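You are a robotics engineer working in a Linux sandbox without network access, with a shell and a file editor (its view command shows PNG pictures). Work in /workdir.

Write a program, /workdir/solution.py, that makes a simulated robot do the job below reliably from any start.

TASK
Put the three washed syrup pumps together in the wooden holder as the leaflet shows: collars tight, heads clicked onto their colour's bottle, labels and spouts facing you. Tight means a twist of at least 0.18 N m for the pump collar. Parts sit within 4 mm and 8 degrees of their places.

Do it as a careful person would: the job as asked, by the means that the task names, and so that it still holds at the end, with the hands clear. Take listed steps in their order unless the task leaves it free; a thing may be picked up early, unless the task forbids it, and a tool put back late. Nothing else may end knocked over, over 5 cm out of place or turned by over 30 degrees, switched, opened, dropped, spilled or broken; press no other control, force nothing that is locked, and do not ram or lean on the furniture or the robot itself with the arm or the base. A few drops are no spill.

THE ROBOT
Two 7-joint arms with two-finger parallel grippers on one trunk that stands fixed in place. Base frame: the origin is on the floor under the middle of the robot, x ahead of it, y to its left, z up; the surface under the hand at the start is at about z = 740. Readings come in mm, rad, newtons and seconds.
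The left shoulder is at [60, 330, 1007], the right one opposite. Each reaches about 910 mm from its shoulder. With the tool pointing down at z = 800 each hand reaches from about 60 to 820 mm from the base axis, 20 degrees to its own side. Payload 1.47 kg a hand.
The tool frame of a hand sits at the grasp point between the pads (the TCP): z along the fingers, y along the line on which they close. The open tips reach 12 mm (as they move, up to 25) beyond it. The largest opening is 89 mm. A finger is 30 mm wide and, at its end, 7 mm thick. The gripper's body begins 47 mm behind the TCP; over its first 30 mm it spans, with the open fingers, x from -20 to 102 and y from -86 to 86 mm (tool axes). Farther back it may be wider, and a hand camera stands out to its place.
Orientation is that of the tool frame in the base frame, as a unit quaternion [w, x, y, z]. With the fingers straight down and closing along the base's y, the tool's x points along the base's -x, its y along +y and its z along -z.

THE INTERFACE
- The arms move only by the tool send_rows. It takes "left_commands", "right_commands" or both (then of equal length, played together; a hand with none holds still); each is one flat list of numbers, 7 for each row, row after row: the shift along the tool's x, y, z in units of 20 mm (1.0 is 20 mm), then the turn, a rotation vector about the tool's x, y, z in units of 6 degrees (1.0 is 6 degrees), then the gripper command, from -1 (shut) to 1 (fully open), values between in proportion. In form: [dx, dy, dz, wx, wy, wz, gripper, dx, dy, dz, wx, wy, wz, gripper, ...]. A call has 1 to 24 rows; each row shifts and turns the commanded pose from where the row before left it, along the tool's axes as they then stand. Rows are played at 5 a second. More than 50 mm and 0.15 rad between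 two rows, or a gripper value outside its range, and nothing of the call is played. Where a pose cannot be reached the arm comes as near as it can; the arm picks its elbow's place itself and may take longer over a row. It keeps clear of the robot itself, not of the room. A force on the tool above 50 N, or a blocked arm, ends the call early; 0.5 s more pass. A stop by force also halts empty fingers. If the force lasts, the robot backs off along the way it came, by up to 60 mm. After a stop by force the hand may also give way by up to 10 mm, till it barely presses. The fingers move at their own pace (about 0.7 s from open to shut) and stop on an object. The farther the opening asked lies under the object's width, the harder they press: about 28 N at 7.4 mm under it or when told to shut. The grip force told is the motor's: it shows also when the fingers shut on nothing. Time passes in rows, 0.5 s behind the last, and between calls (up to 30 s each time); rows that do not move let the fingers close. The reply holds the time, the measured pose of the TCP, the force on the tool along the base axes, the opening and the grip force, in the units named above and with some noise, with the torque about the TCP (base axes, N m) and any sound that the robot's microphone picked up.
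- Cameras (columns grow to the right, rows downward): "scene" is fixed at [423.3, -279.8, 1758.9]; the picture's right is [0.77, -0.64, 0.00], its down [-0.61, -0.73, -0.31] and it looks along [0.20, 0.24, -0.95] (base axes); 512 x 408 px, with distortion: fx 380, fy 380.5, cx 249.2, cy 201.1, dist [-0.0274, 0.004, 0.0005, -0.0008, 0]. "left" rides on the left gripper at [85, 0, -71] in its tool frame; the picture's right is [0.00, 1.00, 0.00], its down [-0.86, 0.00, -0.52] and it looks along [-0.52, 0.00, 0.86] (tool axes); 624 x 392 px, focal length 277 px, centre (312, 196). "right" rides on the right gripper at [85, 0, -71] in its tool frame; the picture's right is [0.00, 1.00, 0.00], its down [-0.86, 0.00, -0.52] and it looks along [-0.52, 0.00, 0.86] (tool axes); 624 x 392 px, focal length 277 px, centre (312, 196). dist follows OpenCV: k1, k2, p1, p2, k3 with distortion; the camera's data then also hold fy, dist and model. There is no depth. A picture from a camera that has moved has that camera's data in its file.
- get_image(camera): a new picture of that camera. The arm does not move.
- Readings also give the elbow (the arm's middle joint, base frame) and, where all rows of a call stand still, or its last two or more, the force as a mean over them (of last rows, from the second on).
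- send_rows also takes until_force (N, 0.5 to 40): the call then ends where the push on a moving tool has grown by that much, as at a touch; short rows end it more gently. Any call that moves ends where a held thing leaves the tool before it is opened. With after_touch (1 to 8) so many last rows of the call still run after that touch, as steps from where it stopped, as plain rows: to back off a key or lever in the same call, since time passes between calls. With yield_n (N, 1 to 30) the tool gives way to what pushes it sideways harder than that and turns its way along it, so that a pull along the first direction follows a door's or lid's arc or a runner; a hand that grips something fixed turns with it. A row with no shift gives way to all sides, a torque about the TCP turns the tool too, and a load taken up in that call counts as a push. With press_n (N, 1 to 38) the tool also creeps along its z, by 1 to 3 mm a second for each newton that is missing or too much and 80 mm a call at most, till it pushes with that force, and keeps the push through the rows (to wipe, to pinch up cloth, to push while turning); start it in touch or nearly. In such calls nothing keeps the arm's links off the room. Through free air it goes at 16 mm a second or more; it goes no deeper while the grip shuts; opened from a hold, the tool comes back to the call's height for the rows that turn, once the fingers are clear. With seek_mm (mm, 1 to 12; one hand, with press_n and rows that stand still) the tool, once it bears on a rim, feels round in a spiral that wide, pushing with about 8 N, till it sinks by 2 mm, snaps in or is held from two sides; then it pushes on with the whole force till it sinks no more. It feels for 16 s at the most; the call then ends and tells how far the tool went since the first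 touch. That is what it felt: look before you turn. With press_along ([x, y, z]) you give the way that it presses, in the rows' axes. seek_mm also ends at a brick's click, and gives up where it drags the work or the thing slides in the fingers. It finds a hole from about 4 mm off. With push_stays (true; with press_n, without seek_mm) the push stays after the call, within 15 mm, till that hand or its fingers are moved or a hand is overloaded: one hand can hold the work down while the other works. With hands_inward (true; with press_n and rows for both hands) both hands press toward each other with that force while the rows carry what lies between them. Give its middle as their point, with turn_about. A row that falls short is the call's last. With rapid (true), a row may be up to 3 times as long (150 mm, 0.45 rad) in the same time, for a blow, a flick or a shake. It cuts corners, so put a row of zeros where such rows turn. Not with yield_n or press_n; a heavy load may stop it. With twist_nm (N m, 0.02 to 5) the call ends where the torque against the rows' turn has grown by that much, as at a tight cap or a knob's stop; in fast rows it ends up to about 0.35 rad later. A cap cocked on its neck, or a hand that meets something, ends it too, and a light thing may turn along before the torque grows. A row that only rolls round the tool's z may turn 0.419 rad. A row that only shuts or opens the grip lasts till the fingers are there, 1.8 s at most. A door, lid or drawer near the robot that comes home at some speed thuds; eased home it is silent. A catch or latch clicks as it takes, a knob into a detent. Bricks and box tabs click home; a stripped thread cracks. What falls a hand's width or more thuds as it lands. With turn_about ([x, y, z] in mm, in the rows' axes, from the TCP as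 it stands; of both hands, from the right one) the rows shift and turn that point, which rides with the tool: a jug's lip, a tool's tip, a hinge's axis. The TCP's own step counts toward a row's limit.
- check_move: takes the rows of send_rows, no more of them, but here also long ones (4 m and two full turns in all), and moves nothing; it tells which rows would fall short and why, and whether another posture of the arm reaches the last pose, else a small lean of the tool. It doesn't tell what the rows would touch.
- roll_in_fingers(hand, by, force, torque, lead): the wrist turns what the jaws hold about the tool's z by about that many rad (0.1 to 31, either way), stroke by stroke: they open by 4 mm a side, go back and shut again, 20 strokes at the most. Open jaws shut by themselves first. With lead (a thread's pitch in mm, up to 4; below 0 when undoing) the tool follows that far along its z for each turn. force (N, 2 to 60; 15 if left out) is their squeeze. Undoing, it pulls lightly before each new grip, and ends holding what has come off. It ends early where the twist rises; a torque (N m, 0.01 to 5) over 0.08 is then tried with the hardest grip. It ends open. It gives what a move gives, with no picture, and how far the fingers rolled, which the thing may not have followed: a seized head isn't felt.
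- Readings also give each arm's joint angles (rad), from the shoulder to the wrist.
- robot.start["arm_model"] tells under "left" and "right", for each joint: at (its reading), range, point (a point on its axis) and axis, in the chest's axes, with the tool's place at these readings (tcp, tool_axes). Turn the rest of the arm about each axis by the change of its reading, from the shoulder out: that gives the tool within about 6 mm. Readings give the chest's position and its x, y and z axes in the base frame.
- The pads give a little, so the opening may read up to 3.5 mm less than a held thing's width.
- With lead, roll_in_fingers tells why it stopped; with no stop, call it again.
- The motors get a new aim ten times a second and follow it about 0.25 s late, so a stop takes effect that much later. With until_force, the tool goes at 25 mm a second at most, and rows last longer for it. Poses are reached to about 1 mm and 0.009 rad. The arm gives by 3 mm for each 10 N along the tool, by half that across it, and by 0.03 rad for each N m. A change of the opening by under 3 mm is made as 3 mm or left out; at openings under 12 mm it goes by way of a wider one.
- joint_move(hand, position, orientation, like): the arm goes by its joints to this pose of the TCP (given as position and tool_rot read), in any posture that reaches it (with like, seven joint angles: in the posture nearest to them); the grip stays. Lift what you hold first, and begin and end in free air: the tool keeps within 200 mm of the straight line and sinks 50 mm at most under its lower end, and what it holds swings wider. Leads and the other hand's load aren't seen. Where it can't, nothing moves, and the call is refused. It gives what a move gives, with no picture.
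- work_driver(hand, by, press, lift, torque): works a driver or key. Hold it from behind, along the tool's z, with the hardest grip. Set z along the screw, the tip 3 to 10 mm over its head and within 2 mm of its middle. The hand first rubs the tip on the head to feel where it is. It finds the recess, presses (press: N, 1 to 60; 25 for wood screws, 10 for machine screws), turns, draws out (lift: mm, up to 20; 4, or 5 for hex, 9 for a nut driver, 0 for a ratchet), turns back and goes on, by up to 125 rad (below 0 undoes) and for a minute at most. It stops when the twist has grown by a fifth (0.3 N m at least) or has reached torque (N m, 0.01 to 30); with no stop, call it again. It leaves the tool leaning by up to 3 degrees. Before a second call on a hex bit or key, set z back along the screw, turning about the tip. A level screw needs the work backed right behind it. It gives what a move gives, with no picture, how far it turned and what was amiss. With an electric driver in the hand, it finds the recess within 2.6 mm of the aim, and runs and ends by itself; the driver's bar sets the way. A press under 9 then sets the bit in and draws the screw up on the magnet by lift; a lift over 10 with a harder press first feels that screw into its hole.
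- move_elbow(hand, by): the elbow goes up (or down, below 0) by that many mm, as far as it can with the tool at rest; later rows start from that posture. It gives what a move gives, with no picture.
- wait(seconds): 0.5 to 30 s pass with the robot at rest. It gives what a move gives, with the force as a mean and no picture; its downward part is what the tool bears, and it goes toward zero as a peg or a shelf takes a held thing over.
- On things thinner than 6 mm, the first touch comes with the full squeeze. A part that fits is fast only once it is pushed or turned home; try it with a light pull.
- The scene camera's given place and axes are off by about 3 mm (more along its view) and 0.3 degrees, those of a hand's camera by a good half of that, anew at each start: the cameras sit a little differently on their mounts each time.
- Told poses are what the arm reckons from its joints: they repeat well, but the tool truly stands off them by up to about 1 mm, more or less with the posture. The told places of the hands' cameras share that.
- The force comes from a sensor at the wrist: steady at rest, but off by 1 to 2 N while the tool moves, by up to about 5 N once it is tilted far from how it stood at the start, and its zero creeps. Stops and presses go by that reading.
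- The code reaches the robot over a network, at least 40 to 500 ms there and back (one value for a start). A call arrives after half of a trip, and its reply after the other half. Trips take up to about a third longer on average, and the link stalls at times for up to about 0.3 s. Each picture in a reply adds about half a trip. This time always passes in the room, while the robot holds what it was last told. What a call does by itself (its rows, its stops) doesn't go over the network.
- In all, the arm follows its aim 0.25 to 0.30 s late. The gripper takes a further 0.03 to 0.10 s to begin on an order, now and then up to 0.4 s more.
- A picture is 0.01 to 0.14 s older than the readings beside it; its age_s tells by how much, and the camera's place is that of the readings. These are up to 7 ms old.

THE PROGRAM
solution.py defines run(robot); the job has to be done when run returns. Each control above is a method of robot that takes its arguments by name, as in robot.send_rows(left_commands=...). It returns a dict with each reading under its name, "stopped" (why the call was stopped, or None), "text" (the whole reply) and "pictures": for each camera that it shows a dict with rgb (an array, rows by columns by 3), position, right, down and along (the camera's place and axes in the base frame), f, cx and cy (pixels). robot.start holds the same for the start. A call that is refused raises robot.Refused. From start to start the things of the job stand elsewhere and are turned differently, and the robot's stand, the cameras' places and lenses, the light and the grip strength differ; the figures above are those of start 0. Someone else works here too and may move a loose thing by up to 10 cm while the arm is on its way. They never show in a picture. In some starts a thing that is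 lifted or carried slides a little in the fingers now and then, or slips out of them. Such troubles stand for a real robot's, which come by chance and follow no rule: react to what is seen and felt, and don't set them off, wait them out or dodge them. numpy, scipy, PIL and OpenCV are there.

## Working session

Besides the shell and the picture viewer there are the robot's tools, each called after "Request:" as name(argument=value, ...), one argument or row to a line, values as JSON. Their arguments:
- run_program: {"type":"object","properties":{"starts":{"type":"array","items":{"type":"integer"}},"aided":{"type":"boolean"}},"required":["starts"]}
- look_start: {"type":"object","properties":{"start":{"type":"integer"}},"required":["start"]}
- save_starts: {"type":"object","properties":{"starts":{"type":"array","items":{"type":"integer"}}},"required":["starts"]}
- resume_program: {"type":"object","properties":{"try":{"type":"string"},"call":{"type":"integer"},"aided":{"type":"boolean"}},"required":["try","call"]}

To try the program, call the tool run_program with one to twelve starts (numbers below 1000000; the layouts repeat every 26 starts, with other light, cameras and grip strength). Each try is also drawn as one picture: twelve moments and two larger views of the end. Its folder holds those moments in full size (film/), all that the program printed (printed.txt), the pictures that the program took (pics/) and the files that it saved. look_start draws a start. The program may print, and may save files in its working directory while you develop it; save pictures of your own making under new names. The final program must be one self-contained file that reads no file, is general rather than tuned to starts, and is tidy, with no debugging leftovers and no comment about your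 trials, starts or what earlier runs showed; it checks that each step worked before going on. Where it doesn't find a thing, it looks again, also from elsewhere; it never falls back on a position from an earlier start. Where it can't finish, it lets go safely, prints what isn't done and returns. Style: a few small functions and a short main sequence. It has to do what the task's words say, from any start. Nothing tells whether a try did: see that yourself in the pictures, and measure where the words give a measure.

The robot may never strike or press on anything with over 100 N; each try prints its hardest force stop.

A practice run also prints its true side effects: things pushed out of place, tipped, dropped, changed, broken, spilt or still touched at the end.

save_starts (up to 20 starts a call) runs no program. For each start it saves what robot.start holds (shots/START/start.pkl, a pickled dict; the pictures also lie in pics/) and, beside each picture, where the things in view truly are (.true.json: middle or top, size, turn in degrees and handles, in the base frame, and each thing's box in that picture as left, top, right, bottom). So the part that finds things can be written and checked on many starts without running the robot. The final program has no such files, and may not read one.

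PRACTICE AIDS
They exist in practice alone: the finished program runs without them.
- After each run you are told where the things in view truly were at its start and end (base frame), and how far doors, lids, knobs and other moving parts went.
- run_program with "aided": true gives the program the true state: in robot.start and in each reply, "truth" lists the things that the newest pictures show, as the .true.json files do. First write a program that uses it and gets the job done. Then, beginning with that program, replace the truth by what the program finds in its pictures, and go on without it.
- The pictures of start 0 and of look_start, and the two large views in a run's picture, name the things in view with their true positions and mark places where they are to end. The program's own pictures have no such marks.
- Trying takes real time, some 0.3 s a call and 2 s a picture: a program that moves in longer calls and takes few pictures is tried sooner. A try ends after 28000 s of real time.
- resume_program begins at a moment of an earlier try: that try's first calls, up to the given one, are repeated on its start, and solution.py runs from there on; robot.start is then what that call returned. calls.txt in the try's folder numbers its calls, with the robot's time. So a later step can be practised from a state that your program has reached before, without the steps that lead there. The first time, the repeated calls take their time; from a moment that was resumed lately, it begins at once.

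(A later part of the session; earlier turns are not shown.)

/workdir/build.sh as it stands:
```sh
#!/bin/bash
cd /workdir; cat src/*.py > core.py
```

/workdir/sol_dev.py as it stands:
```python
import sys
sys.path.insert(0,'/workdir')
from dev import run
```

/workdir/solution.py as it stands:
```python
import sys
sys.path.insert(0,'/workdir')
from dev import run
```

```bash
cd /workdir && cat src/f_find.py src/f_findb.py
```

```text
# ---------------------------------------------------------------- finding things

CELL = 2.0
GRID = np.stack(np.meshgrid(np.arange(230, 960, CELL), np.arange(-760, 560, CELL), indexing='ij'), axis=-1)
# For each kind: its tone, the height at which to seek its outline, and the turn after which that outline repeats.
SIGNS = {'holder': ('wood', 35, 180), 'rack': ('white', 24, 180), 'board': ('white', 12, 180), 'bottle': ('brown', 97, 90),
         'barrel': ('white', 139, 1), 'collar': ('black', 20, 1), 'head': (None, 18, 360)}
# The ways in which a kind may stand, other than upright on the table: the height of its origin, and its roll.
STANCES = {'barrel': [(14, 0)], 'piston': [(4, 0)], 'head': [(0, 0), (12, 0), (24, 180)]}
# How far a standing thing may be from where it is thought to be, along and about the base's axes.
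SPREAD = {'bottle': (4, 4, 0.4, 0, 0, 8), 'barrel': (3, 3, 0.5, 0.5, 0.5, 0), 'piston': (2, 2, 0.4, 0.6, 0.6, 0),
          'collar': (4, 4, 0.4, 0, 0, 0), 'head': (4, 4, 1.5, 2, 2, 8),
          'holder': (4, 9, 0, 0, 0, 2), 'rack': (4, 4, 0, 0, 0, 3), 'board': (4, 4, 0, 0, 0, 3)}
RESTING_SPREAD = (3.5, 3.5, 0.3, 0.7, 0.7, 6)
CAMERA_SPREAD = (1.2, 1.2, 2.5, 0.15, 0.15, 0.15)
FOUND, CONFIRMED = 0.5, 0.38  # the scores from which a thing counts as seen: anywhere, and where it was expected
CLEAR = 0.72  # the score that leaves no doubt, even of a part that is half hidden


def from_above(views, masks, heights):
    """For each cell of level planes at these heights, the share of the views that show a sign there.

    Each view has two masks: where it shows the sign, and where it is clear of what could be mistaken for that.
    """
    points = np.vstack([np.dstack([GRID, np.full(GRID.shape[:2], TABLE + height)]) for height in heights]).astype(np.float32)
    shown, looks = 0, 0.3
    for view, (sign, clear) in zip(views, masks):
        pixels = view.project(points)
        shown, looks = shown + sample(sign * clear, pixels), looks + sample(clear, pixels)
    return np.split(shown / looks, len(heights))


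def stencil(kind, pose):
    """Weights that sum to 1 over a thing's outline from above, and to -1 over a band round it."""
    half = int(max(np.abs(apply(pose, solid.corners)[:, :2]).max() for solid in SOLIDS[kind]) / CELL) + 8
    inside = np.zeros((2 * half + 1, 2 * half + 1), np.uint8)
    bores = MARKS[kind] if kind == 'barrel' else []
    for points, value in [(solid.corners, 1) for solid in SOLIDS[kind]] + [(bore, 0) for bore in bores]:
        cv2.fillConvexPoly(inside, cv2.convexHull(np.int32(16 * (half + apply(pose, points)[:, 1::-1] / CELL))), value, shift=4)
    band = cv2.dilate(inside, cv2.getStructuringElement(cv2.MORPH_ELLIPSE, (11, 11))) - inside
    return np.float32(inside / inside.sum() - band / band.sum())


def likely_places(kind, shares, period):
    """The level poses at which the kind's outline matches the tone best, and how well."""
    yaws = np.arange(-period // 2, period // 2, 6 if period == 180 else 10)
    matches = np.array([cv2.filter2D(shares ** 1.5, -1, stencil(kind, frame(yaw=yaw))) for yaw in yaws])
    best = matches.max(axis=0)
    for _ in range(5):
        cell = np.unravel_index(np.argmax(best), best.shape)
        if best[cell] > 0.15:
            yield frame((*GRID[cell], TABLE), yaws[np.argmax(matches[:, cell[0], cell[1]])]), best[cell]
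        best[np.linalg.norm(GRID - GRID[cell], axis=-1) < 35] = 0


def nearest_views(views, point, count=4):
    showing = [view for view in views if view.sees(point[None], [])[0]]
    return sorted(showing, key=lambda view: np.hypot(*(view.eye - point)[:2]))[:count]


def places_to_try(kind, colour, views, known):
    if kind == 'piston':
        return [(rack.pose @ frame((x, 0, 0)), 0) for rack in known if rack.kind == 'rack' for x in BORES['rack']]
    tone, height, period = SIGNS[kind]
    hiding = {kind, 'bottle', 'leaflet', 'rack' if kind == 'board' else kind, 'stand' if kind != 'barrel' else kind}
    masks = [(view.tone(tone or colour), view.clear_of(thing for thing in known if thing.kind in hiding)) for view in views]
    return likely_places(kind, from_above(views, masks, [height])[0], period)


def spout_shares(head, turns, views, others):
    """For each turn of a head about its axis, the share of its spout that would lie on its colour."""
    points = np.array([apply(head.pose @ frame(yaw=turn), [(x, 0, 18) for x in range(20, 46, 3)]) for turn in turns])
    shown, looks = 1, 2
    for view in views:
        seen = view.sees(points.reshape(-1, 3), bodies_of(others)).reshape(points.shape[:2])
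        tone = cv2.morphologyEx(view.tone(head.colour), cv2.MORPH_CLOSE, np.ones((5, 5)))
        shown, looks = shown + np.sum(seen * sample(tone, view.project(points)), axis=1), looks + seen.sum(axis=1)
    return shown / looks


def find(kind, colour, views, known):
    """The best match in the views for one more thing of this kind, or None."""
    found = []
    for place, match in places_to_try(kind, colour, views, known):
        for lift, roll in STANCES.get(kind, [(0, 0)]):
            thing = Thing(kind, place @ frame((0, 0, lift), roll=roll), colour)
            near = nearest_views(views, thing.middle)
            fit(thing, near, known, SPREAD[kind])
            if kind == 'head' and near:
                turns = np.arange(0, 360, 4)
                thing.pose = thing.pose @ frame(yaw=turns[np.argmax(spout_shares(thing, turns, near, known))])
                fit(thing, near, known, SPREAD[kind])
            if thing.score > FOUND and all(gap(other.pose, thing.pose) > 20 for other in known if other.kind == kind):
                found.append((thing.score + match, thing))
        if any(thing.score > 0.8 for _, thing in found):
            break
    return max(found, key=lambda pair: pair[0])[1] if found else None


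def has_gone(thing, view, others):
    """Whether the view shows bare table where a thing should be."""
    solid = max(SOLIDS[thing.kind], key=lambda solid: np.ptp(solid.corners[:, 1]))
    points = apply(thing.pose, (solid.corners + solid.middle) / 2)
    return view.sees(points, bodies_of(others)).all() and sample(view.tone('table'), view.project(points[None])).mean() > 0.9


def read_label(bottle, views, others):
    """Where a view shows the label's coloured band, notes its colour and turns the bottle's frame toward it."""
    band, best = np.array([(24.5, y, z) for y in range(-12, 13, 4) for z in range(75, 88, 3)]), 0.1
    for face, view in product([bottle.pose @ frame(yaw=yaw) for yaw in (0, 90, 180, 270)], views):
        points = apply(face, band)
        sight = view.eye - points.mean(axis=0)
        squareness = face[:3, 0] @ sight / np.linalg.norm(sight)
        if squareness > best and view.sees(points, bodies_of(others)).all():
            for colour in COLOURS:
                if sample(view.tone(colour), view.project(points[None])).mean() > 0.7:
                    best, bottle.colour, bottle.pose = squareness, colour, face


def stand_under(barrels):
    ends = max(product(barrels, barrels), key=lambda pair: gap(pair[0].pose, pair[1].pose))
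    first, last = (barrel.pose[:3, 3] for barrel in ends)
    return Thing('stand', at_height(frame((first + last) / 2, np.degrees(np.arctan2(*(last - first)[1::-1]))), TABLE))


# ---------------------------------------------------------------- finding a part that lies anyhow

# For each kind: its tone, and what else shows that tone.
LIKENESS = {'bottle': ('brown', ()), 'barrel': ('white', ('stand', 'rack', 'board')), 'piston': ('shaded', ('barrel', 'collar', 'stand')),
            'collar': ('black', ()), 'head': (None, ('bottle',))}
UNSEEN = 0.3  # how far a hidden pixel counts as showing what is sought
LIKELY, SURE = 0.38, 0.5  # merits of a match, which is its edge score times the root of its cover


def signs(kind, colour, view, known):
    """Where a view shows signs of such a part, and where it is clear of the things that could be mistaken for it."""
    tone, alike = LIKENESS[kind]
    sign, clear = view.tone(tone or colour), view.clear_of(thing for thing in known if thing.kind in (kind, 'leaflet', *alike))
    if kind in TOP_HEAVY and view.changes is not None:
        sign = np.maximum(np.where(np.isnan(view.changes), sign * clear, view.changes), UNSEEN * (1 - view.clear_of(known)))
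        clear = view.clear_of(thing for thing in known if thing.kind in ('leaflet', *TOP_HEAVY))
    return sign, clear


def toned_places(kind, colour, views, known, near):
    """Guesses at a part's place, where the views agree that they show its tone; those near a given point come first."""
    heights, masks = (6, 14, 25, 38, 52, 70, 135, 170), [signs(kind, colour, view, known) for view in views]
    shares = np.array([cv2.GaussianBlur(shares ** 2, (0, 0), 2) for shares in from_above(views, masks, heights)])
    best = shares.max(axis=0) / (1 + np.sum((GRID - near[:2]) ** 2, axis=-1) / 300 ** 2)
    for _ in range(12):
        cell = np.unravel_index(np.argmax(best), best.shape)
        middle = np.array([*GRID[cell], TABLE + heights[np.argmax(shares[:, cell[0], cell[1]])]])
        if best[cell] > 0.1 and room_at(middle[None], known) < 70:
            yield Thing(kind, frame(middle - UP * HEIGHT[kind] / 2), colour)
        best[np.linalg.norm(GRID - GRID[cell], axis=-1) < 40] = 0


class Cover:
    """Tells how much of a part's body would lie on its tone in some views."""

    def __init__(self, part, views, known):
        self.telling = [view for view in views if part.kind in TOP_HEAVY and view.changes is not None] or views
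        masks = [signs(part.kind, part.colour, view, known) for view in self.telling]
        masks = [np.where(clear, sign, np.float32(UNSEEN)) for sign, clear in masks]
        self.masks = [0.7 * cv2.GaussianBlur(mask, (0, 0), 1) + 0.3 * cv2.GaussianBlur(mask, (0, 0), 8) for mask in masks]
        self.part, self.views, self.dice = part, views, np.random.default_rng(0)
        solids = SOLIDS[part.kind]
        low, high = np.hstack([0.85 * solid.ends[:, self.dice.integers(36, size=48 // len(solids))]
                               + 0.15 * solid.ends.mean(axis=1, keepdims=True) for solid in solids])
        self.body = low + self.dice.random((len(low), 1)) * (high - low)
        solid = [t for t in known if t.kind in BORES and part.kind != 'bottle' and gap(t.pose, part.pose) < 220]
        self.blocks, self.bores = np.float32(blocks_of(solid)), [apply(t.pose, (x, 0, 0))[:2] for t in solid for x in BORES[t.kind]]

    def sunk(self, points):
        """Which of the points lie deep in a solid thing, and not in one of its holes."""
        inside = distances(points.reshape(-1, 3), self.blocks).min(axis=1, initial=0).reshape(points.shape[:2]) < -3
        for bore in self.bores:
            inside &= np.linalg.norm(points[..., :2] - bore, axis=2) > 13
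        return inside

    def of(self, points):
        points = np.float32(points)
        shown = np.mean([sample(mask, view.project(points)) for view, mask in zip(self.telling, self.masks)], axis=(0, 2))
        return shown * np.exp(-5 * self.sunk(points).mean(axis=1))

    def best_poses(self, count=200):
        """Where random walks toward more cover end, the best first. They begin at the part's middle, turned anyhow."""
        half = UP * HEIGHT[self.part.kind] / 2
        turns, middles = Rotation.random(count, self.dice).as_matrix(), np.tile(self.part.middle, (count, 1))
        covers = np.zeros(count)
        for scale in np.geomspace(1, 0.05, 140):
            turn = Rotation.from_rotvec(self.dice.normal(0, 0.4 * scale, (count, 3))).as_matrix() @ turns
            middle, points = middles + self.dice.normal(0, 9 * scale, (count, 3)), (self.body - half) @ turn.transpose(0, 2, 1)
            middle[:, 2] = np.maximum(middle[:, 2], TABLE + 1 - points[..., 2].min(axis=1))
            cover = self.of(points + middle[:, None])
            better = cover > covers
            turns[better], middles[better], covers[better] = turn[better], middle[better], cover[better]
        return [nudged((*middles[k], *Rotation.from_matrix(turns[k]).as_rotvec(degrees=True))) @ frame(-half)
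                for k in np.argsort(-covers)]


def differ(kind, pose, other):
    marks = [(0, 0, 0), (0, 0, HEIGHT[kind])] + [(40, 0, 18)] * (kind == 'head')
    return np.linalg.norm(apply(pose, marks) - apply(other, marks), axis=1).max() > 10


def end_for_end(kind, pose):
    return pose @ frame(UP * HEIGHT[kind], roll=180)


def settle(thing):
    """Puts a part that seems to touch the table right on it."""
    if thing.corners[:, 2].min() < TABLE + 3 and thing.kind in HEIGHT:
        if is_upright(thing.pose) and thing.kind not in TOP_HEAVY:
            thing.pose = frame((*thing.middle[:2], TABLE), yaw_of(thing.pose))
        elif not is_upright(thing.pose):
            thing.pose = shifted(thing.pose, UP * (TABLE - thing.corners[:, 2].min()))


def at_rest(part):
    """The nearest pose in which a part can rest on the table: that with the lowest middle."""
    planes = ConvexHull(part.corners - part.middle).equations
    slants = np.degrees(np.arccos(np.clip(-planes[:, 2], -1, 1)))
    *normal, depth = planes[np.argmin(0.02 * slants + 99 * (slants > 20) - planes[:, 3])]
    turn = Rotation.align_vectors(-UP, normal)[0].as_rotvec(degrees=True)
    return nudged((*part.middle[:2], TABLE - depth, *turn)) @ shifted(part.pose, -part.middle)


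def match_from(pose, resting, cover, known):
    """The merit and the match to which a fit leads from a pose, with the part resting on the table or free."""
    thing = Thing(cover.part.kind, pose, cover.part.colour)
    if resting:
        thing.pose = at_rest(thing)
    for _ in range(2):
        fit(thing, cover.views, known, RESTING_SPREAD if resting else (3, 3, 3, 6, 6, 6))
    if any(np.linalg.norm(other.middle - thing.middle) < 12 for other in known if other.kind == thing.kind):
        return 0, thing
    sunk = room_at(thing.middle[None], [other for other in known if other.kind != 'stand']) < 0
    unreal = sunk or thing.corners[:, 2].min() < TABLE - 3 or room_at(thing.corners, known) > 10
    return thing.score * cover.of(apply(thing.pose, cover.body)[None])[0] ** 0.5 + (-0.12 if unreal else 0.03 * resting), thing


def match_near(guess, views, known, thorough=False):
    """The best match in the views for a part that lies anyhow near a guess, with its merit."""
    cover, poses, matches = Cover(guess, views, known), [], []
    for pose in [guess.pose] + cover.best_poses():
        if len(poses) < (12 if thorough else 8) and all(differ(guess.kind, pose, other) for other in poses):
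            poses += [pose, end_for_end(guess.kind, pose)]
    for _ in range(1 + thorough):
        matches += [match_from(pose, resting, cover, known) for pose in poses for resting in (False, True)
                    if not resting or Thing(guess.kind, pose).corners[:, 2].min() < TABLE + 8]
        merit, best = max(matches, key=lambda match: match[0])
        poses = [shifted(best.pose, 6 * frame(yaw=yaw)[:3, 0]) for yaw in range(0, 360, 60)] + [end_for_end(best.kind, best.pose)]
    return merit, best


def viewpoints(part, others):
    """A hand, and poses from which it sees a part close by and from several sides."""
    side, site, poses = min(SHOULDER, key=lambda side: np.linalg.norm(SHOULDER[side] - part.middle)), Site(part, others), []
    for quarter in outward(side, part.middle) + np.array([-120, -40, 40, 120]):
        choices = []
        for turn, lean, distance in product((0, -25, 25), (0, 20, 40, 55), (170, 210, 260, 310)):
            pose = tool_frame((0, 0, 0), quarter + turn, lean)
            pose = shifted(pose, part.middle - apply(pose, np.array([85, 0, -71]) + distance * np.array([-0.52, 0, 0.86])))
            if distance > 1.8 * HEIGHT[part.kind]:
                choices.append((2 * site.awkwardness(side, pose, WIDE) + distance / 5 + lean / 3 + abs(turn) / 10, pose))
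        poses += [pose for cost, pose in sorted(choices, key=lambda choice: choice[0])[:1] if cost < np.inf]
    return side, poses
```

```bash
cd /workdir && cat src/g_bench.py
```

```text
# ---------------------------------------------------------------- the table and what stands on it

PARK = {'left': tool_frame((300, 500, 1080), 35), 'right': tool_frame((300, -500, 1080), -35)}
MEETING = np.array([430, 0, TABLE])  # over this place a part passes from hand to hand
LOOKOUTS = {'left': [(400, 290), (560, 350), (700, 290), (700, 50), (560, 110), (400, 50)],
            'right': [(400, -440), (560, -500), (700, -440), (700, -190), (560, -250), (400, -190)]}
INVENTORY = [(kind, None, 3 if kind in HEIGHT else 1) for kind in ('barrel', 'bottle', 'rack', 'board', 'piston', 'collar')]
INVENTORY += [('head', colour, 1) for colour in COLOURS]


class Bench:
    """What is known of the things on the table, and the hands that work there."""

    def __init__(self, robot):
        self.hands = {side: Hand(robot, side) for side in SHOULDER}
        self.left, self.right = self.hands.values()
        self.things, self.holder, self.last_seen = [], None, {}
        self.pumps = {colour: [] for colour in COLOURS}
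        self.shifts, self.earlier = cycle([(-45, 60, 25), (-45, -60, -25)]), []

    def others(self, thing):
        return [other for other in self.things if other is not thing]

    def fitted(self):
        return [part for pump in self.pumps.values() for part in pump]

    def loose(self, *kinds):
        return [thing for thing in self.things if thing.kind in kinds and thing not in self.fitted()]

    def missing(self):
        return [(kind, colour) for kind, colour, count in INVENTORY
                for _ in range(count - sum(t.kind == kind and colour in (None, t.colour) for t in self.things))]

    def seat(self, kind, colour):
        """Where a part belongs, with its label or spout toward the robot."""
        pocket = self.holder.pose @ frame((0, POCKET_PITCH * (1 - COLOURS.index(colour)), 0), yaw=180)
        return at_height(pocket, SEAT[kind])

    def open_seats(self, kind):
        return {colour: self.seat(kind, colour) for colour, pump in self.pumps.items() if len(pump) == KINDS.index(kind)}

    def dropped_in(self, part):
        """The colour of the pump into which a barrel, piston or collar has dropped, or None."""
        for colour, seat in self.open_seats(part.kind).items() if part.kind in (*TOP_HEAVY, 'collar') else ():
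            if is_upright(part.pose) and gap(part.pose, seat) < 6 and part.pose[2, 3] < seat[2, 3] + 14:
                return colour
        return None

    # ------------------------------------------------------------ getting about

    def travel(self, hand, goal):
        """Brings a hand over a pose, high enough to pass over everything, with the other hand out of its way."""
        for other in self.hands.values():
            if other is not hand and gap(other.pose, PARK[other.side]) > 30:
                self.cross(other, PARK[other.side])
        self.cross(hand, goal)

    def lifted(self, hand, pose):
        """The pose, raised as far as is needed to pass over everything."""
        top = travel_height([thing for thing in self.things if thing not in (self.left.part, self.right.part)])
        return shifted(pose, UP * max(0, top - hand.lowest(pose)))

    def way(self, hand, end):
        """Poses that lead a hand up and over everything to the end; by way of its hub where it lacks the reach."""
        start = self.lifted(hand, hand.pose)
        via = hub(hand.side, outward(hand.side, start[:3, 3] / 2 + end[:3, 3] / 2))
        direct = min(reach_left(hand.side, pose) for pose in line(hand.side, start, end)) >= -1
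        stops = [start] + [shifted(pose, (via - pose[:3, 3]) * [1, 1, 0]) for pose in (start, end) if not direct] + [end]
        return [start] + [self.lifted(hand, pose) for a, b in zip(stops, stops[1:]) for pose in line(hand.side, a, b)]

    def cross(self, hand, goal):
        end = self.lifted(hand, goal)
        with suppress(Short):
            hand.move(*self.way(hand, end))
            if not hand.wound_up:
                return
        inward = hub(hand.side, outward(hand.side, end[:3, 3])) - end[:3, 3]
        hand.play(line(hand.side, hand.pose, shifted(hand.pose, 70 * UP)))
        hand.unwind(shifted(end, 70 * UP + inward * [0.2, 0.2, 0]))
        hand.move(*self.way(hand, end))

    # ------------------------------------------------------------ looking

    def look_over(self, dx=0, dy=0, yaw=0):
        """Views of the whole table."""
        views = []
        for side, hand in self.hands.items():
            hand.asked = WIDE
            for x, y in LOOKOUTS[side]:
                self.travel(hand, tool_frame((x + dx, y + dy, 1000), yaw, 31))
                views.append(hand.look())
        return views

    def remember(self):
        """Keeps views of the table as it is, against which a thin part that falls will stand out."""
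        thin = [Thing(part.kind, part.pose) for part in self.loose(*TOP_HEAVY)]
        self.earlier = [(view, thin) for view in self.look_over()]

    def calibrate(self, views):
        """Finds the empty holder, and corrects by it both cameras and the views that they took."""
        if not (holder := find('holder', None, views, [])):
            raise Trouble('the holder is not to be seen')
        self.things, close = [holder, Thing('leaflet', holder.pose @ frame((255, 0, 0)))], []
        for yaw in (-100, 0, 90, 170):
            self.travel(self.right, tool_frame(holder.pose[:3, 3], yaw))
            close.append(self.right.look())
        self.right.mount_error = fit(holder, close, [], (2, 3, 0, 0, 0, 0.5), camera_spread=CAMERA_SPREAD)
        left = views[:len(LOOKOUTS['left'])]
        for view in views[len(left):]:
            view.camera = view.camera @ self.right.mount_error
        self.left.mount_error = fit(holder, left, [], np.zeros(6), camera_spread=CAMERA_SPREAD)
        self.holder = holder
        return close

    def seek(self, views, fallen):
        """Adds the missing things that the views show. Those of the fallen kinds may lie anyhow."""
        for kind, colour in self.missing():
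            if kind not in self.last_seen and (thing := find(kind, colour, views, self.things)):
                self.things.append(thing)
            if len(self.loose('barrel')) == 3 and not self.loose('stand') and not self.last_seen:
                self.things.append(stand_under(self.loose('barrel')))
        for kind, colour in self.missing():
            if kind in fallen:
                self.search(kind, colour, views)

    def search(self, kind, colour, views):
        """Seeks a part that may lie anyhow, by a close look wherever the views hint at it."""
        near = self.last_seen.get(kind, self.holder.pose[:3, 3])
        guesses = [find(kind, colour, views, self.things), *toned_places(kind, colour, views, self.things, near)]
        guesses += [Thing(kind, seat, colour) for seat in self.open_seats(kind).values()]
        hints = [match_near(guess, seen, self.things) for guess in filter(None, guesses) if (seen := nearest_views(views, guess.middle, 5))]
        examined = []
        for _, hint in sorted(hints, key=lambda hint: -hint[0]):
            if len(examined) < 4 and all(np.linalg.norm(hint.middle - other.middle) > 25 and merit < SURE for merit, other in examined):
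                merit = self.examine(hint, nearest_views(views, hint.middle, 3))
                examined.append((1 if hint.score > CLEAR and self.dropped_in(hint) else merit, hint))
        merit, part = max(examined, key=lambda match: match[0], default=(0, None))
        if merit > LIKELY:
            self.things.append(part)

    def examine(self, part, views=()):
        """Looks at a part from all round to learn how it lies, and tells the merit of that match."""
        others, views = self.others(part), list(views)
        side, poses = viewpoints(part, others)
        hand = self.hands[side]
        for pose in poses:
            hand.asked = WIDE
            self.travel(hand, pose)
            hand.feel(pose, step=10)
            views.append(hand.look())
        merit, match = match_near(part, views, others, thorough=True) if views else (0, part)
        part.pose, part.colour, part.score = match.pose, part.colour if part.kind == 'head' else None, match.score
        settle(part)
        if part.kind == 'bottle':
            read_label(part, views, others)
        return merit

    def find_again(self, part):
        if self.examine(part) < LIKELY and part.score < CLEAR:
            part.lost = True
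            raise Trouble(f'the {part.kind} is not where it was put')

    def survey(self):
        """Looks over the table, forgets what is no longer in its place, and seeks all that is missing."""
        views = self.look_over()
        for view, earlier in zip(views, self.earlier):
            view.compare(*earlier)
        close = [] if self.holder else self.calibrate(views)
        for thing in self.loose('rack', 'board', *HEIGHT):
            if thing.lost or not self.confirm(thing, nearest_views(views, thing.middle)):
                self.things.remove(thing)
                self.last_seen.update({thing.kind: thing.middle} if thing.kind in HEIGHT else {})
        self.seek(views, self.last_seen)
        if self.missing():
            views += self.look_over(*next(self.shifts))
            self.seek(views, HEIGHT)
        for bottle in self.loose('bottle'):
            read_label(bottle, views + close, self.others(bottle))

    def confirm(self, thing, views, spread=None):
        """Tells whether the views show a thing about where it is thought to be, and corrects its pose by them."""
        seen, upright = Thing(thing.kind, thing.pose, thing.colour), is_upright(thing.pose)
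        fit(seen, views, self.others(thing), spread or (SPREAD[thing.kind] if upright else RESTING_SPREAD))
        if not upright:
            settle(seen)
        if seen.score < CONFIRMED or (thing.kind == 'head' and spout_shares(seen, [0], views, self.others(thing))[0] < 0.3):
            return False
        thing.pose = seen.pose
        return True

    def see_again(self, thing, views, spread=None):
        if not self.confirm(thing, views, spread):
            thing.lost = True
            raise Trouble(f'the {thing.kind} is not where it was')

    def check_around(self, view):
        for thing in self.loose('bottle', 'collar', 'head'):
            if gap(thing.pose, view.camera) < 300 and has_gone(thing, view, self.others(thing)):
                raise Trouble(f'a {thing.kind} has been moved')

    def see_held(self, hand, view, doubt=1):
        """Corrects the grip by how the held part shows, since it may have slid or swung in the fingers."""
        part, level = hand.part, frame(apply(hand.pose, (0, 0, 12)), tool_angles(hand.pose)[0])
        swing = {'piston': 0.5, 'head': 2.5}.get(part.kind, 1)
        seen = Thing(part.kind, part.pose, part.colour)
        fit(seen, [view], [], (0.5 * doubt, 0.3, 5, 0.3, swing * doubt, 3 if part.kind == 'head' else 0.3), pivot=level)
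        if seen.score > FOUND:
            part.pose, hand.grip.offset = seen.pose, np.linalg.inv(seen.pose) @ hand.pose

    # ------------------------------------------------------------ handling

    def take(self, part, grip):
        """Looks at a part from high up and from close by, and grips it."""
        hand = self.hands[grip.side]
        hand.asked = WIDE
        part.tried.append(grip.offset)
        self.travel(hand, part.pose @ grip.offset)
        far = hand.look()
        self.check_around(far)
        self.see_again(part, [far])
        across = (part.pose @ grip.offset)[:3, 1]
        above = (UP - across * across[2]) * (part.corners[:, 2].max() + 10 - hand.lowest(part.pose @ grip.offset))
        hand.asked = grip.opening
        if hand.pose[2, 3] > shifted(part.pose @ grip.offset, above)[2, 3] + 15:
            hand.descend(shifted(part.pose @ grip.offset, above))
            near = hand.look()
            self.see_again(part, [near])
            self.see_again(part, [far, near])
        hand.move(shifted(part.pose @ grip.offset, above), within=0.6)
        part.lost = True
        hand.close_on(part, grip)
        part.lost = False

    def lift(self, hand):
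        """Lifts a gripped part, and draws it out from under the barrels' stand if it lies there."""
        hand.rise(30)
        for stand in self.loose('stand') if tilt_of(hand.part.pose) > 50 else []:
            x, y, z = apply(np.linalg.inv(stand.pose), [hand.pose[:3, 3], *hand.part.corners]).T
            if (np.abs(x) < 90).any() and z[1:].max() < 130 and (by := 35 - np.min(y * np.sign(y[0]))) > 0:
                hand.move(shifted(hand.pose, by * np.sign(y[0]) * stand.pose[:3, 1]))

    def set_down(self, hand, pose):
        part = hand.part
        self.travel(hand, pose @ hand.grip.offset)
        self.see_held(hand, hand.look())
        hand.move(at_height(pose @ hand.grip.offset, hand.pose[2, 3]), within=0.6)
        goal, short = shifted(pose @ hand.grip.offset, UP * -4), np.inf
        while short > 10 and short - 2 > (short := hand.feel(goal, force=4, step=5)):
            pass  # a part that has swung in the fingers gives way till it lies flat
        if short > 20 and pose is not hand.origin:
            raise Trouble(f'something is in the way of the {part.kind}')
        hand.let_go()
        part.pose = at_height(part.pose, pose[2, 3])

    def drag(self, part):
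        """Draws a part that can't be gripped where it lies into the open, under the tips of shut fingers."""
        side, pose, shift = plan_dragging(part, self.others(part))
        hand, offset = self.hands[side], np.linalg.inv(part.pose) @ pose
        hand.asked = WIDE
        part.tried.append(offset)
        self.travel(hand, pose)
        self.see_again(part, [hand.look()])
        hand.open_to(0)
        hand.move(at_height(part.pose @ offset, hand.pose[2, 3]), within=0.6)
        if hand.feel(shifted(part.pose @ offset, -8 * UP), force=3, step=4) < 25:
            part.pose = shifted(part.pose, hand.stroke(shift))
        self.find_again(part)

    def hand_over(self):
        """The left hand passes a part that it holds by the foot to the right one, which then holds it upright."""
        left, right, part = self.left, self.right, self.left.part
        grip = taking_grip(part.kind, left.grip)
        meeting = frame(MEETING, 90, tilt_of(left.grip.offset) / 2 - 90) @ frame(yaw=-heading(left.grip.offset))
        meeting = self.lifted(right, meeting @ grip.offset) @ np.linalg.inv(grip.offset)
        self.travel(left, meeting @ left.grip.offset)
        self.see_held(left, left.look(), doubt=3)
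        try:
            right.asked = grip.opening
            self.cross(right, part.pose @ grip.offset @ frame(-100 * UP))
            right.move(part.pose @ grip.offset @ frame(-45 * UP), within=0.6)
            right.close_on(part, grip)
            right.origin = frame(free_spots(self.others(part), MEETING)[0], -heading(grip.offset))
            left.let_go()
        finally:
            self.part_hands()
        self.travel(right, tool_frame(MEETING, tool_angles(right.pose)[0]))
        self.see_held(right, right.look(), doubt=3)

    def part_hands(self):
        for hand in self.hands.values():
            if not hand.part:
                hand.open_to(max(hand.asked, hand.reading('opening') + 10))
                hand.move(hand.pose @ frame(-90 * UP))

    def free_hands(self):
        """Puts back what a hand still holds, or else opens it where it is."""
        for hand in self.hands.values():
            if hand.part:
                self.set_down(hand, hand.origin)
            elif hand.grip and hand.asked < hand.grip.opening:
                hand.let_go()
```

```bash
cd /workdir && cat src/h_task.py; cat dev.py; cat ev.sh res.sh
```

```text
# ---------------------------------------------------------------- the steps of the leaflet

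# For each part, the heights of its foot: level with what takes it, far enough in to be let go, and at best.
DEPTHS = {kind: TABLE + np.array(heights) for kind, heights in {
    'bottle': (35.5, 22, 4), 'barrel': (130, 48, 21), 'piston': (139, 124, 112), 'collar': (149, 127, 123.5), 'head': (173, 170.5, 166)}.items()}
ROUND_COLLAR = 55  # the opening with which the fingers clear a collar
FEEL_ROUND = [(0, 0), (0, 0), (1.2, 0), (-1.2, 0), (0, 1.2), (0, -1.2), (1.6, 1.6), (-1.6, -1.6), (1.6, -1.6), (-1.6, 1.6)]
IN_PUMP = {'holder': (1, 1, 0, 0, 0, 0.3), 'bottle': (1, 1, 0.4, 0.3, 0.3, 1), 'barrel': (1.2, 1.2, 0.4, 0.5, 0.5, 0),
           'collar': (1.2, 1.2, 0.4, 0.5, 0.5, 0)}


def top_of(part):
    return apply(part.pose, (0, 0, HEIGHT[part.kind]))


def look_at_seat(bench, pose):
    """A view of a pump from a little behind the pose in which the hand is to work on it."""
    hand, back = bench.right, -frame(yaw=tool_angles(pose)[0])[:3, 0]
    high = bench.lifted(hand, at_height(pose, TABLE))
    steps = [step for step in (35, 20, 0) if step == 0 or reach_left('right', shifted(high, step * back)) > 3]
    bench.travel(hand, shifted(pose, steps[0] * back))
    return hand.look()


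def centred_seat(bench, kind, colour):
    """A part's seat, on the axis of the topmost wide part of its pump."""
    seat, wide = bench.seat(kind, colour), [part for part in bench.pumps[colour][:KINDS.index(kind)] if part.kind != 'piston']
    return shifted(seat, (top_of(wide[-1]) - seat[:3, 3]) * [1, 1, 0]) if wide else seat


def insert(bench, colour):
    """Brings the held part over its seat and feels it in."""
    hand, part, kind = bench.right, bench.right.part, bench.right.part.kind
    base = [thing for thing in [bench.holder, *bench.pumps[colour]] if thing.kind != 'piston'][-1]
    entry, inside, deepest = DEPTHS[kind]
    turn = frame(yaw=Site(Thing(kind, bench.seat(kind, colour)), bench.others(part)).best_turn(hand.grip)[1])
    for attempt, offset in enumerate(FEEL_ROUND):
        if attempt < 2:
            view = look_at_seat(bench, bench.seat(kind, colour) @ turn @ hand.grip.offset)
            bench.see_held(hand, view)
            bench.see_again(base, [view], IN_PUMP[base.kind])
        over = shifted(centred_seat(bench, kind, colour) @ turn, (*offset, 0))
        ready = at_height(over, entry + (30 if kind == 'collar' else 12)) @ hand.grip.offset
        if attempt < 2:
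            bench.travel(hand, ready)
            hand.descend(ready)
        hand.move(ready, within=0.4)
        if hand.feel(at_height(over, entry - 4) @ hand.grip.offset, step=4) < 2 or kind == 'head':
            hand.feel(at_height(over, deepest) @ hand.grip.offset, force=7 if kind == 'head' else 3, step=3)
        if part.pose[2, 3] < inside:
            return
        hand.rise(entry + 8 - part.pose[2, 3])
    raise Trouble(f'the {kind} would not go in')


def tighten(bench, colour):
    """Screws the collar down to the torque. If that comes too soon, the collar is cocked, and it is undone again."""
    hand, axis, rolled = bench.right, centred_seat(bench, 'collar', colour)[:2, 3], 0
    ready = tool_frame((*axis, TABLE + 152), tool_angles(hand.pose)[0])
    hand.descend(ready)
    hand.move(ready, within=0.4)
    for _ in range(3):
        rolled += hand.roll(25, torque=0.27, lead=2.7)
        if 'rose to the torque' in hand.reply['text']:
            if rolled > 12:
                return
            break
    hand.roll(-min(rolled + 2, 25), torque=0.5, lead=-2.7)
    hand.open_to(ROUND_COLLAR)
    raise Trouble('the collar does not screw on')


def click_on(bench):
    hand = bench.right
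    for _ in range(24):
        hand.play([shifted(hand.pose, UP * -2)])
        push = hand.reading('wrist_force')[2]
        if 'snap' in hand.reply['text']:
            return hand.rise(0.3 * push)
        if push > 44 or hand.part.pose[2, 3] < SEAT['head'] - 5:
            break
    raise Trouble('the head does not click')


def inspect(bench, part, colour):
    """Checks that a part shows in its seat, from another side too if need be. A bare neck looks much like a barrel."""
    seat, hand = centred_seat(bench, part.kind, colour), bench.right
    ahead = outward('right', seat[:3, 3])
    part.pose = seat @ frame(yaw=yaw_of(part.pose) - yaw_of(seat))
    for pose in (hand.pose, tool_frame(seat[:3, 3], ahead + 60), tool_frame(seat[:3, 3], ahead - 60)):
        seen = Thing(part.kind, part.pose, part.colour)
        fit(seen, [look_at_seat(bench, pose)], bench.others(part), (0.8, 0.8, 3, 0.7, 0.7, 8 if part.kind == 'head' else 3))
        if seen.score > (0.62 if part.kind == 'barrel' else CONFIRMED) and abs(seen.pose[2, 3] - seat[2, 3]) < 5:
            part.pose = at_height(seen.pose, seat[2, 3])
            return
    part.lost = True
    raise Trouble(f'the {part.kind} does not sit in its place')


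def head_error(bench, colour):
    """How far a head is off its seat, as a share of the 4 mm and 8 degrees allowed."""
    off, middle = np.linalg.inv(bench.seat('head', colour)) @ bench.pumps[colour][-1].pose, (18, 0, 12)
    return max(np.linalg.norm(apply(off, middle) - middle) / 4, np.degrees(Rotation.from_matrix(off[:3, :3]).magnitude()) / 8)


def measure_head(bench, colour):
    head, seat, views = bench.pumps[colour][-1], bench.seat('head', colour), []
    for yaw in (-90, 90):
        bench.right.asked = WIDE
        bench.travel(bench.right, tool_frame(apply(seat, (10, -yaw / 4, 0)), yaw))
        views.append(bench.right.look())
    for _ in range(2):
        fit(head, views, bench.others(head), (0.6, 0.6, 0.8, 3, 4, 8), pivot=shifted(seat, -20 * UP))
    if head.score < CONFIRMED:
        raise Trouble(f'the {colour} head does not show on its pump')
    return head_error(bench, colour)


def straighten(bench, colour):
    """Rights a head that leans on its piston or whose spout does not face the robot."""
    head, seat, hand = bench.pumps[colour][-1], bench.seat('head', colour), bench.right
    error = measure_head(bench, colour)
    for _ in range(3):
        if error > 0.5 and (grip := fitting_grip(head, seat, bench.others(head))):
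            bench.take(head, grip)
            hand.part, head.pose = None, at_height(seat, head.pose[2, 3])
            hand.move(head.pose @ grip.offset, within=0.4)
            hand.let_go()
            error = measure_head(bench, colour)
    if error > 0.8:
        raise Trouble(f'the {colour} head stands crooked')


def find_label(bench, bottle):
    """Looks at a bottle's faces in turn, as far as the right hand reaches them."""
    for yaw in yaw_of(bottle.pose) + np.arange(0, 360, 90):
        poses = [tool_frame((*bottle.pose[:2, 3], travel_height(bench.things) + 25), yaw + turn) for turn in (0, -20, 20)]
        if bottle.colour is None and (poses := [pose for pose in poses if reach_left('right', pose) > 0]):
            bench.right.asked = WIDE
            bench.travel(bench.right, poses[0])
            views = [bench.right.look()]
            bench.see_again(bottle, views)
            read_label(bottle, views, bench.others(bottle))


def before_fitting(bench, part):
    """The other things as they will stand when a part's turn comes."""
    step = KINDS.index(part.kind)
    coming = [Thing(kind, bench.seat(kind, colour)) for colour, pump in bench.pumps.items()
              for kind in KINDS[len(pump):step + (part.kind == 'head' and colour != part.colour)]]
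    return [thing for thing in bench.others(part) if thing not in bench.loose(*KINDS[:step])] + coming


def relay(bench, part, seat):
    """Takes a part one step nearer to being fitted: to a free spot, and from hand to hand if it has fallen over."""
    others, later, fallen = bench.others(part), before_fitting(bench, part), not is_upright(part.pose)
    grip, pose = plan_relay(part, seat, others, later)
    if not grip:
        return bench.drag(part)
    hand = bench.hands[grip.side]
    bench.take(part, grip)
    bench.lift(hand)
    if pose is None:
        bench.hand_over()
        if part.kind in TOP_HEAVY:
            return
        hand = bench.right
        pose = plan_standing(part, hand.grip, seat, others, later)[1]
    bench.set_down(hand, hand.origin if pose is None else pose)
    part.tried.clear()
    if fallen:
        bench.find_again(part)


def ease_of(part, others):
    """The cost of the best grip on a part. A fallen one may be in the way, and so ranks first."""
    site = Site(part, others)
    if is_upright(part.pose):
        return min((grip.cost for grip in site.carrying_grips()), default=np.inf)
    return min((grip.cost - 100 for grip in site.carrying_grips() + site.shifting_grips()), default=np.inf)


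def clear_the_way(bench):
    """Carries off the small parts that the growing pumps would hem in."""
    for part in bench.loose('collar', 'head'):
        if distances(part.pose[None, :3, 3], blocks_of([bench.holder])).min() < 220:
            if ease_of(part, bench.others(part)) + 15 < ease_of(part, before_fitting(bench, part)):
                relay(bench, part, bench.seat(part.kind, part.colour or 'red'))


def pick_up(bench, part):
    """Gets a part into the right hand, ready to be fitted, and tells the colour of the pump that it is for."""
    for _ in range(6):
        if part.kind == 'bottle' and is_upright(part.pose):
            find_label(bench, part)
        colour = part.colour or next(iter(bench.open_seats(part.kind)))
        seat = bench.seat(part.kind, colour)
        grip = fitting_grip(part, seat, bench.others(part))
        if grip and (part.colour or part.kind != 'bottle') and (grip.cost < HANDY or part.kind in TOP_HEAVY):
            bench.take(part, grip)
            bench.right.rise(30)
        else:
            relay(bench, part, seat)
        if bench.right.part:
            return colour
    raise Trouble(f'the {part.kind} does not come to hand')


def on_holder(bench, part):
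    return distances(np.array([(*part.middle[:2], TABLE)]), blocks_of([bench.holder])).min() < 0


def mount(bench, part):
    if not (colour := bench.dropped_in(part)):
        colour = pick_up(bench, part)
        insert(bench, colour)
        if part.kind == 'head':
            click_on(bench)
        bench.right.let_go()
    elif part.kind == 'collar':  # it may have caught the thread, so it is not lifted again
        bench.right.asked = ROUND_COLLAR
        bench.travel(bench.right, tool_frame(part.middle, 0))
    if part.kind == 'collar':
        tighten(bench, colour)
    if part.kind in ('collar', 'head'):  # it is fast now, whatever the pictures say
        bench.pumps[colour].append(part)
    inspect(bench, part, colour)
    if part not in bench.fitted():
        bench.pumps[colour].append(part)
    part.tried.clear()


def assemble(bench):
    while (step := min(len(pump) for pump in bench.pumps.values())) < len(KINDS):
        kind = KINDS[step]
        if kind == 'bottle':
            clear_the_way(bench)
        if kind == 'barrel' and not bench.earlier:
            bench.remember()
        if not bench.loose(kind):
            raise Trouble(f'a {kind} is not to be seen')
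        mount(bench, min(bench.loose(kind), key=lambda part: (not on_holder(bench, part), ease_of(part, bench.others(part)))))
    for colour in COLOURS:
        straighten(bench, colour)


def do_job(bench):
    if not bench.holder:
        for hand in bench.hands.values():
            hand.unwind(PARK[hand.side])
    bench.free_hands()
    bench.survey()
    assemble(bench)


def leave(bench):
    bench.free_hands()
    for hand in bench.hands.values():
        bench.cross(hand, PARK[hand.side])


def persist(task, bench, refusal, tries):
    """Begins a task anew after each setback, till there have been so many with no further part fitted."""
    setbacks = []
    while setbacks.count(len(bench.fitted())) < tries:
        try:
            return task(bench)
        except (Trouble, refusal) as trouble:
            print(f'Setback: {trouble}.')
            setbacks.append(len(bench.fitted()))


def report(bench):
    for colour, pump in bench.pumps.items():
        if len(pump) < len(KINDS):
            print(f'Not done: the {colour} pump lacks its {", ".join(KINDS[len(pump):])}.')
        elif head_error(bench, colour) > 0.8:
            print(f'Not done: the {colour} head stands crooked.')


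def run(robot):
    bench = Bench(robot)
    persist(do_job, bench, robot.Refused, tries=7)
    persist(leave, bench, robot.Refused, tries=3)
    report(bench)
"""Development wrapper: logs what core does."""
import sys,os,time,pickle,traceback,re
sys.path.insert(0,'/workdir')
import numpy as np,core
np.set_printoptions(precision=1,suppress=True,linewidth=200)
def install(robot):
    log=open('log.txt','w');state={'n':0,'clock':0,'k':0}
    def say(*a): print(f"[{state['n']} {state['clock']:.0f}s]",*a,file=log,flush=True)
    class R:
        start=robot.start;Refused=robot.Refused
        def __getattr__(s,name):
            f=getattr(robot,name)
            def call(**kw):
                r=f(**kw);state['n']+=1;state['clock']=r.get('clock',state['clock'])
                extra=[l for l in r['text'].split('\n') if l and not re.match(r'(left|right)[_ ](mean|position|tool_rot|wrist_force|torque|opening|gripper_force|joint|elbow)|chest|clock',l)]
                extra=[e for e in extra if not re.match('(left|right)_mean|send_rows|stops so far',e) and e.strip()]
                if name!='get_image' and (extra or r.get('stopped')): say('   !',str(r.get('stopped'))[:60] if 'changed by as much' not in str(r.get('stopped')) else 'touch',' | '.join(e[:160] for e in extra if not e.startswith('stopped')))
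                return r
            return call
    def short(x):
        if isinstance(x,core.Thing): return f'{x.kind}:{x.colour}@{x.pose[:3,3]}'
        if isinstance(x,core.Grip): return f'grip({x.side},w{x.width},o{x.opening},c{x.cost:.0f})'
        if isinstance(x,core.Hand): return x.side
        if isinstance(x,np.ndarray): return str(x[:3,3]) if x.shape==(4,4) else str(x)
        if isinstance(x,(str,int,float)): return str(x)
        return ''
    def trace(owner,name):
        f=getattr(owner,name,None)
        if f is None: return
        def g(*a,**k):
            say(name,*filter(None,map(short,a)))
            try: return f(*a,**k)
            except core.Trouble as e:
                if not getattr(e,'told',0): say('TROUBLE',e);e.told=1
                raise
        setattr(owner,name,g)
    for n in ('mount','relay','insert','tighten','click_on','inspect','straighten'): trace(core,n)
    for n in ('take','set_down','survey','hand_over','drag'): trace(core.Bench,n)
    match0=core.match_near
    def match_near(guess,views,known,**k):
        m,t=match0(guess,views,known,**k);close=sys._getframe(1).f_code.co_name=='examine'
        if close:
            state['k']+=1;say(f'  examine#{state["k"]}',t.kind,'guess',guess.middle,'->',t.middle,f'merit {m:.2f} edge {t.score:.2f} tilt {core.tilt_of(t.pose):.0f} views {len(views)}')
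            pickle.dump(dict(caller='examine',kind=t.kind,colour=t.colour,before=guess.pose,after=t.pose,score=t.score,spread=None,pivot=None,others=[(o.kind,o.pose) for o in known],views=[(v.n,v.side,v.camera,v.tool,v.opening) for v in views]),open(f'fit{state["k"]:03d}.pkl','wb'))
        else: state.setdefault('hints',[]).append(f'{m:.2f}@{t.middle.round()}')
        return m,t
    core.match_near=match_near
    search0=core.Bench.search
    def search(b,kind,colour,views):
        say('search',kind,colour);state['hints']=[]
        pickle.dump((kind,colour,b.things,b.last_seen,[(v.n,v.side,v.camera,v.tool,v.opening) for v in views],[((v.n,v.side,v.camera,v.tool,v.opening),g) for v,g in b.earlier]),open(f'search{state["n"]}.pkl','wb'))
        search0(b,kind,colour,views);say('  hints',' '.join(sorted(state['hints'])[::-1][:5]))
    core.Bench.search=search
    post0=core.Hand.swing_to
    def swing_to(h,pose,**k):
        r=post0(h,pose,**k);say('  posture' if r else '  REFUSED',h.side,pose[:3,3],np.array(h.reading('joint angles')));return r
    core.Hand.swing_to=swing_to
    rng=np.random.default_rng(int(robot.start['pictures']['scene']['rgb'].astype(int).sum())%100000) if robot.start.get('pictures',{}).get('scene') else np.random.default_rng(1)
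    import json;todo=json.load(open('/workdir/inject.json'))
    if todo and isinstance(todo[0],list): todo=todo[rng.integers(len(todo))]
    stop=[k[1:] for k in todo if k[0]=='!']
    if stop:
        mount1=core.mount
        def stopping(b,p):
            if p.kind==stop[0]: raise SystemError('stop')
            mount1(b,p)
        core.mount=stopping
    rise0=core.Hand.rise
    def rise(h,by):
        rise0(h,by)
        if by==30: state['lifted']=h.part and h.part.kind in todo and rng.random()<0.8 and int(rng.integers(1,17 if h.part.kind in core.TOP_HEAVY else 32))
    core.Hand.rise=rise
    def keep(bench):
        pickle.dump((bench.things,bench.holder,bench.pumps,{s:h.mount_error for s,h in bench.hands.items()},{s:h.asked for s,h in bench.hands.items()},bench.last_seen,[((v.n,v.side,v.camera,v.tool,v.opening),g) for v,g in bench.earlier]),open(f'state{state["n"]}.pkl','wb'))
    drag0=core.Bench.drag
    def drag(b,p):
        state['drags']=state.get('drags',0)+1
        if state['drags']>7: raise SystemError('drags')
        drag0(b,p)
    core.Bench.drag=drag
    mount0=core.mount;survey00=core.Bench.survey
    def mount(bench,part): keep(bench);mount0(bench,part)
    def survey(bench): keep(bench);survey00(bench)
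    core.mount=mount;core.Bench.survey=survey
    find0=core.find
    def find(kind,*a):
        t=find0(kind,*a);say('  find',kind,*([short(t),f'{t.score:.2f} tilt {core.tilt_of(t.pose):.0f} yaw {core.yaw_of(t.pose):.0f}'] if t else ['NONE']));return t
    core.find=find
    fit0=core.fit
    def fit(thing,views,others,spread,pivot=None,**k):
        p0=thing.pose.copy();r=fit0(thing,views,others,spread,pivot,**k);caller=sys._getframe(1).f_code.co_name
        if caller=='confirm': caller=sys._getframe(2).f_code.co_name;caller=sys._getframe(3).f_code.co_name if caller=='see_again' else caller
        if caller not in('find','match_near'):
            B=np.eye(3) if pivot is None else pivot[:3,:3];c=(0,0,core.HEIGHT.get(thing.kind,0))
            d=B.T@(core.apply(thing.pose,c)-core.apply(p0,c));rv=B.T@core.Rotation.from_matrix(thing.pose[:3,:3]@p0[:3,:3].T).as_rotvec(degrees=True)
            state['k']+=1
            say(f'  fit#{state["k"]} {caller} {thing.kind} {thing.score:.2f} top',core.apply(thing.pose,c),'d',d,'r',rv,f'tilt {core.tilt_of(thing.pose):.1f} yaw {core.yaw_of(thing.pose):.0f}',*(['cam',r[:3,3]] if k else []))
            pickle.dump(dict(caller=caller,kind=thing.kind,colour=thing.colour,before=p0,after=thing.pose,score=thing.score,spread=spread,pivot=pivot,others=[(o.kind,o.pose) for o in others],views=[(v.n,v.side,v.camera,v.tool,v.opening) for v in views]),open(f'fit{state["k"]:03d}.pkl','wb'))
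        return r
    core.fit=fit
    look0=core.Hand.look
    def look(h):
        v=look0(h);v.n=state['n'];v.side=h.side;v.opening=h.reading('opening');return v
    core.Hand.look=look
    feel0=core.Hand.feel
    def feel(h,pose,*a,**k):
        if h.part and '@'+h.part.kind in todo and sys._getframe(1).f_code.co_name=='insert' and rng.random()<0.3:
            todo.remove('@'+h.part.kind);say('INJECT drop at seat',h.part.kind,h.part.pose[:3,3])
            h.robot.send_rows(**{h.side+'_commands':[0,0,0,0,0,0,2*(h.grip.width+8)/89-1]*2})
            h.reply=h.robot.send_rows(**{h.side+'_commands':[0,0,0,0,0,0,-1]});h.follow_part()
        r=feel0(h,pose,*a,**k);say('  feel',pose[:3,3],'err',h.pose[:3,3]-pose[:3,3],'F',np.array(h.reading('wrist_force')),'op',h.reading('opening'),core.tool_angles(h.pose).round());return r
    core.Hand.feel=feel
    open0=core.Hand.open_to
    def open_to(h,o):
        open0(h,o);say('  open',round(o,1),'->',h.reading('opening'),h.pose[:3,3],'F',np.array(h.reading('wrist_force')))
    core.Hand.open_to=open_to
    play0=core.Hand.play
    def play(h,poses,**k):
        if not any(x for x in (h.part,)) and k: state['lifted']=False
        if state.get('lifted') and h.part and not k and state['lifted']>=len(poses): state['lifted']-=len(poses)-1
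        elif state.get('lifted') and h.part and not k and len(poses)>1 and h.part.kind in todo:
            n=min(len(poses)-1,state['lifted'],22);state['lifted']=False;todo.remove(h.part.kind);part=h.part
            steps=[np.linalg.inv(a)@c for a,c in zip([h.pose]+poses,poses[:n+2])]
            rows=[[*s[:3,3]/20,*core.Rotation.from_matrix(s[:3,:3]).as_rotvec(degrees=True)/6,-1 if j<n else 2*(h.grip.width+8)/89-1] for j,s in enumerate(steps)]
            h.robot.send_rows(**{h.side+'_commands':np.ravel(rows).tolist()});say('INJECT drop',part.kind,(poses[n]@np.linalg.inv(h.grip.offset))[:3,3])
            h.reply=h.robot.send_rows(**{h.side+'_commands':[0,0,0,0,0,0,-1]});h.follow_part()
        r=play0(h,poses,**k)
        if h.wound_up: say('  wound',h.side,np.array(h.reading('joint angles')))
        if sys._getframe(1).f_code.co_name in ('click_on','stroke'): say('  press',h.pose[:3,3],'F',np.array(h.reading('wrist_force')))
        return r
    core.Hand.play=play
    return R(),say
def resume(robot,path,then=None,resurvey=False):
    r,say=install(robot);init0=core.Bench.__init__;survey0=core.Bench.survey;posture0=core.Hand.unwind
    def init(b,robot):
        init0(b,robot);b.things,b.holder,b.pumps,errors,asked,b.last_seen,earlier=pickle.load(open('/workdir/runs/'+path,'rb'))
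        import show
        for t in b.things: t.tried=[getattr(g,'offset',g) for g in t.tried]
        b.earlier=list(zip(show.views_of('/workdir/runs/'+path.split('/')[0],[e[0] for e in earlier]),[e[1] for e in earlier]))
        for (v,_),e in zip(b.earlier,earlier): v.n,v.side,_,_,v.opening=e[0]
        for s,h in b.hands.items(): h.mount_error,h.asked=errors[s],asked[s]
    def survey(b):
        core.Bench.survey=survey0;core.Hand.unwind=posture0
        if resurvey: survey0(b)
    core.Bench.__init__=init;core.Bench.survey=survey;core.Hand.unwind=lambda *a:0
    try:
        if then: b=core.Bench(r);survey(b);then(b,say)
        else: core.run(r)
    except Exception as e:
        say(traceback.format_exc());print('EXC',repr(e))
def run(robot):
    r,say=install(robot);t0=time.time()
    try: core.run(r)
    except SystemError: pass
    except Exception as e:
        say(traceback.format_exc());print('EXC',repr(e))
    say('END real',round(time.time()-t0))
#!/bin/bash
# ev.sh RUN : the events from each trouble till the next mount that went well
for d in /workdir/runs/$1*; do echo "== ${d##*/}"; grep -E 'INJECT|TROUBLE|s\] (mount|relay|take|drag|set_down|hand_over|search|insert|inspect)|examine#|Traceback|Error|  wound|  posture' $d/log.txt | awk '/INJECT|TROUBLE|Traceback/{f=1} /s\] inspect/{if(f)print "   ok";f=0} f&&!/s\] (mount|relay|insert)/' | sed -E 's/^\[([0-9]+) [0-9]+s\] +/\1 /;s/guess \[[^]]*\] -> //;s/\.[0-9]([] ])/\1/g;s/ +/ /g;s/:None//;s/ views .//' | cut -c1-${2:-110} | head -${3:-60}; done
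#!/bin/bash
# res.sh RUN N RESURVEY STOPKIND
cat > /workdir/solution.py <<F
import sys
sys.path.insert(0,'/workdir')
import dev
def run(robot): dev.resume(robot,'$1/state$2.pkl',resurvey=${3:-False})
F
if [ -n "$4" ]; then echo "[\"!$4\"]" > /workdir/inject.json; else echo '[]' > /workdir/inject.json; fi
```

```bash
cd /workdir && ./build.sh && cp sol_dev.py solution.py && echo '[]' > inject.json && python -c "import core"
```

```text
(no output)
```

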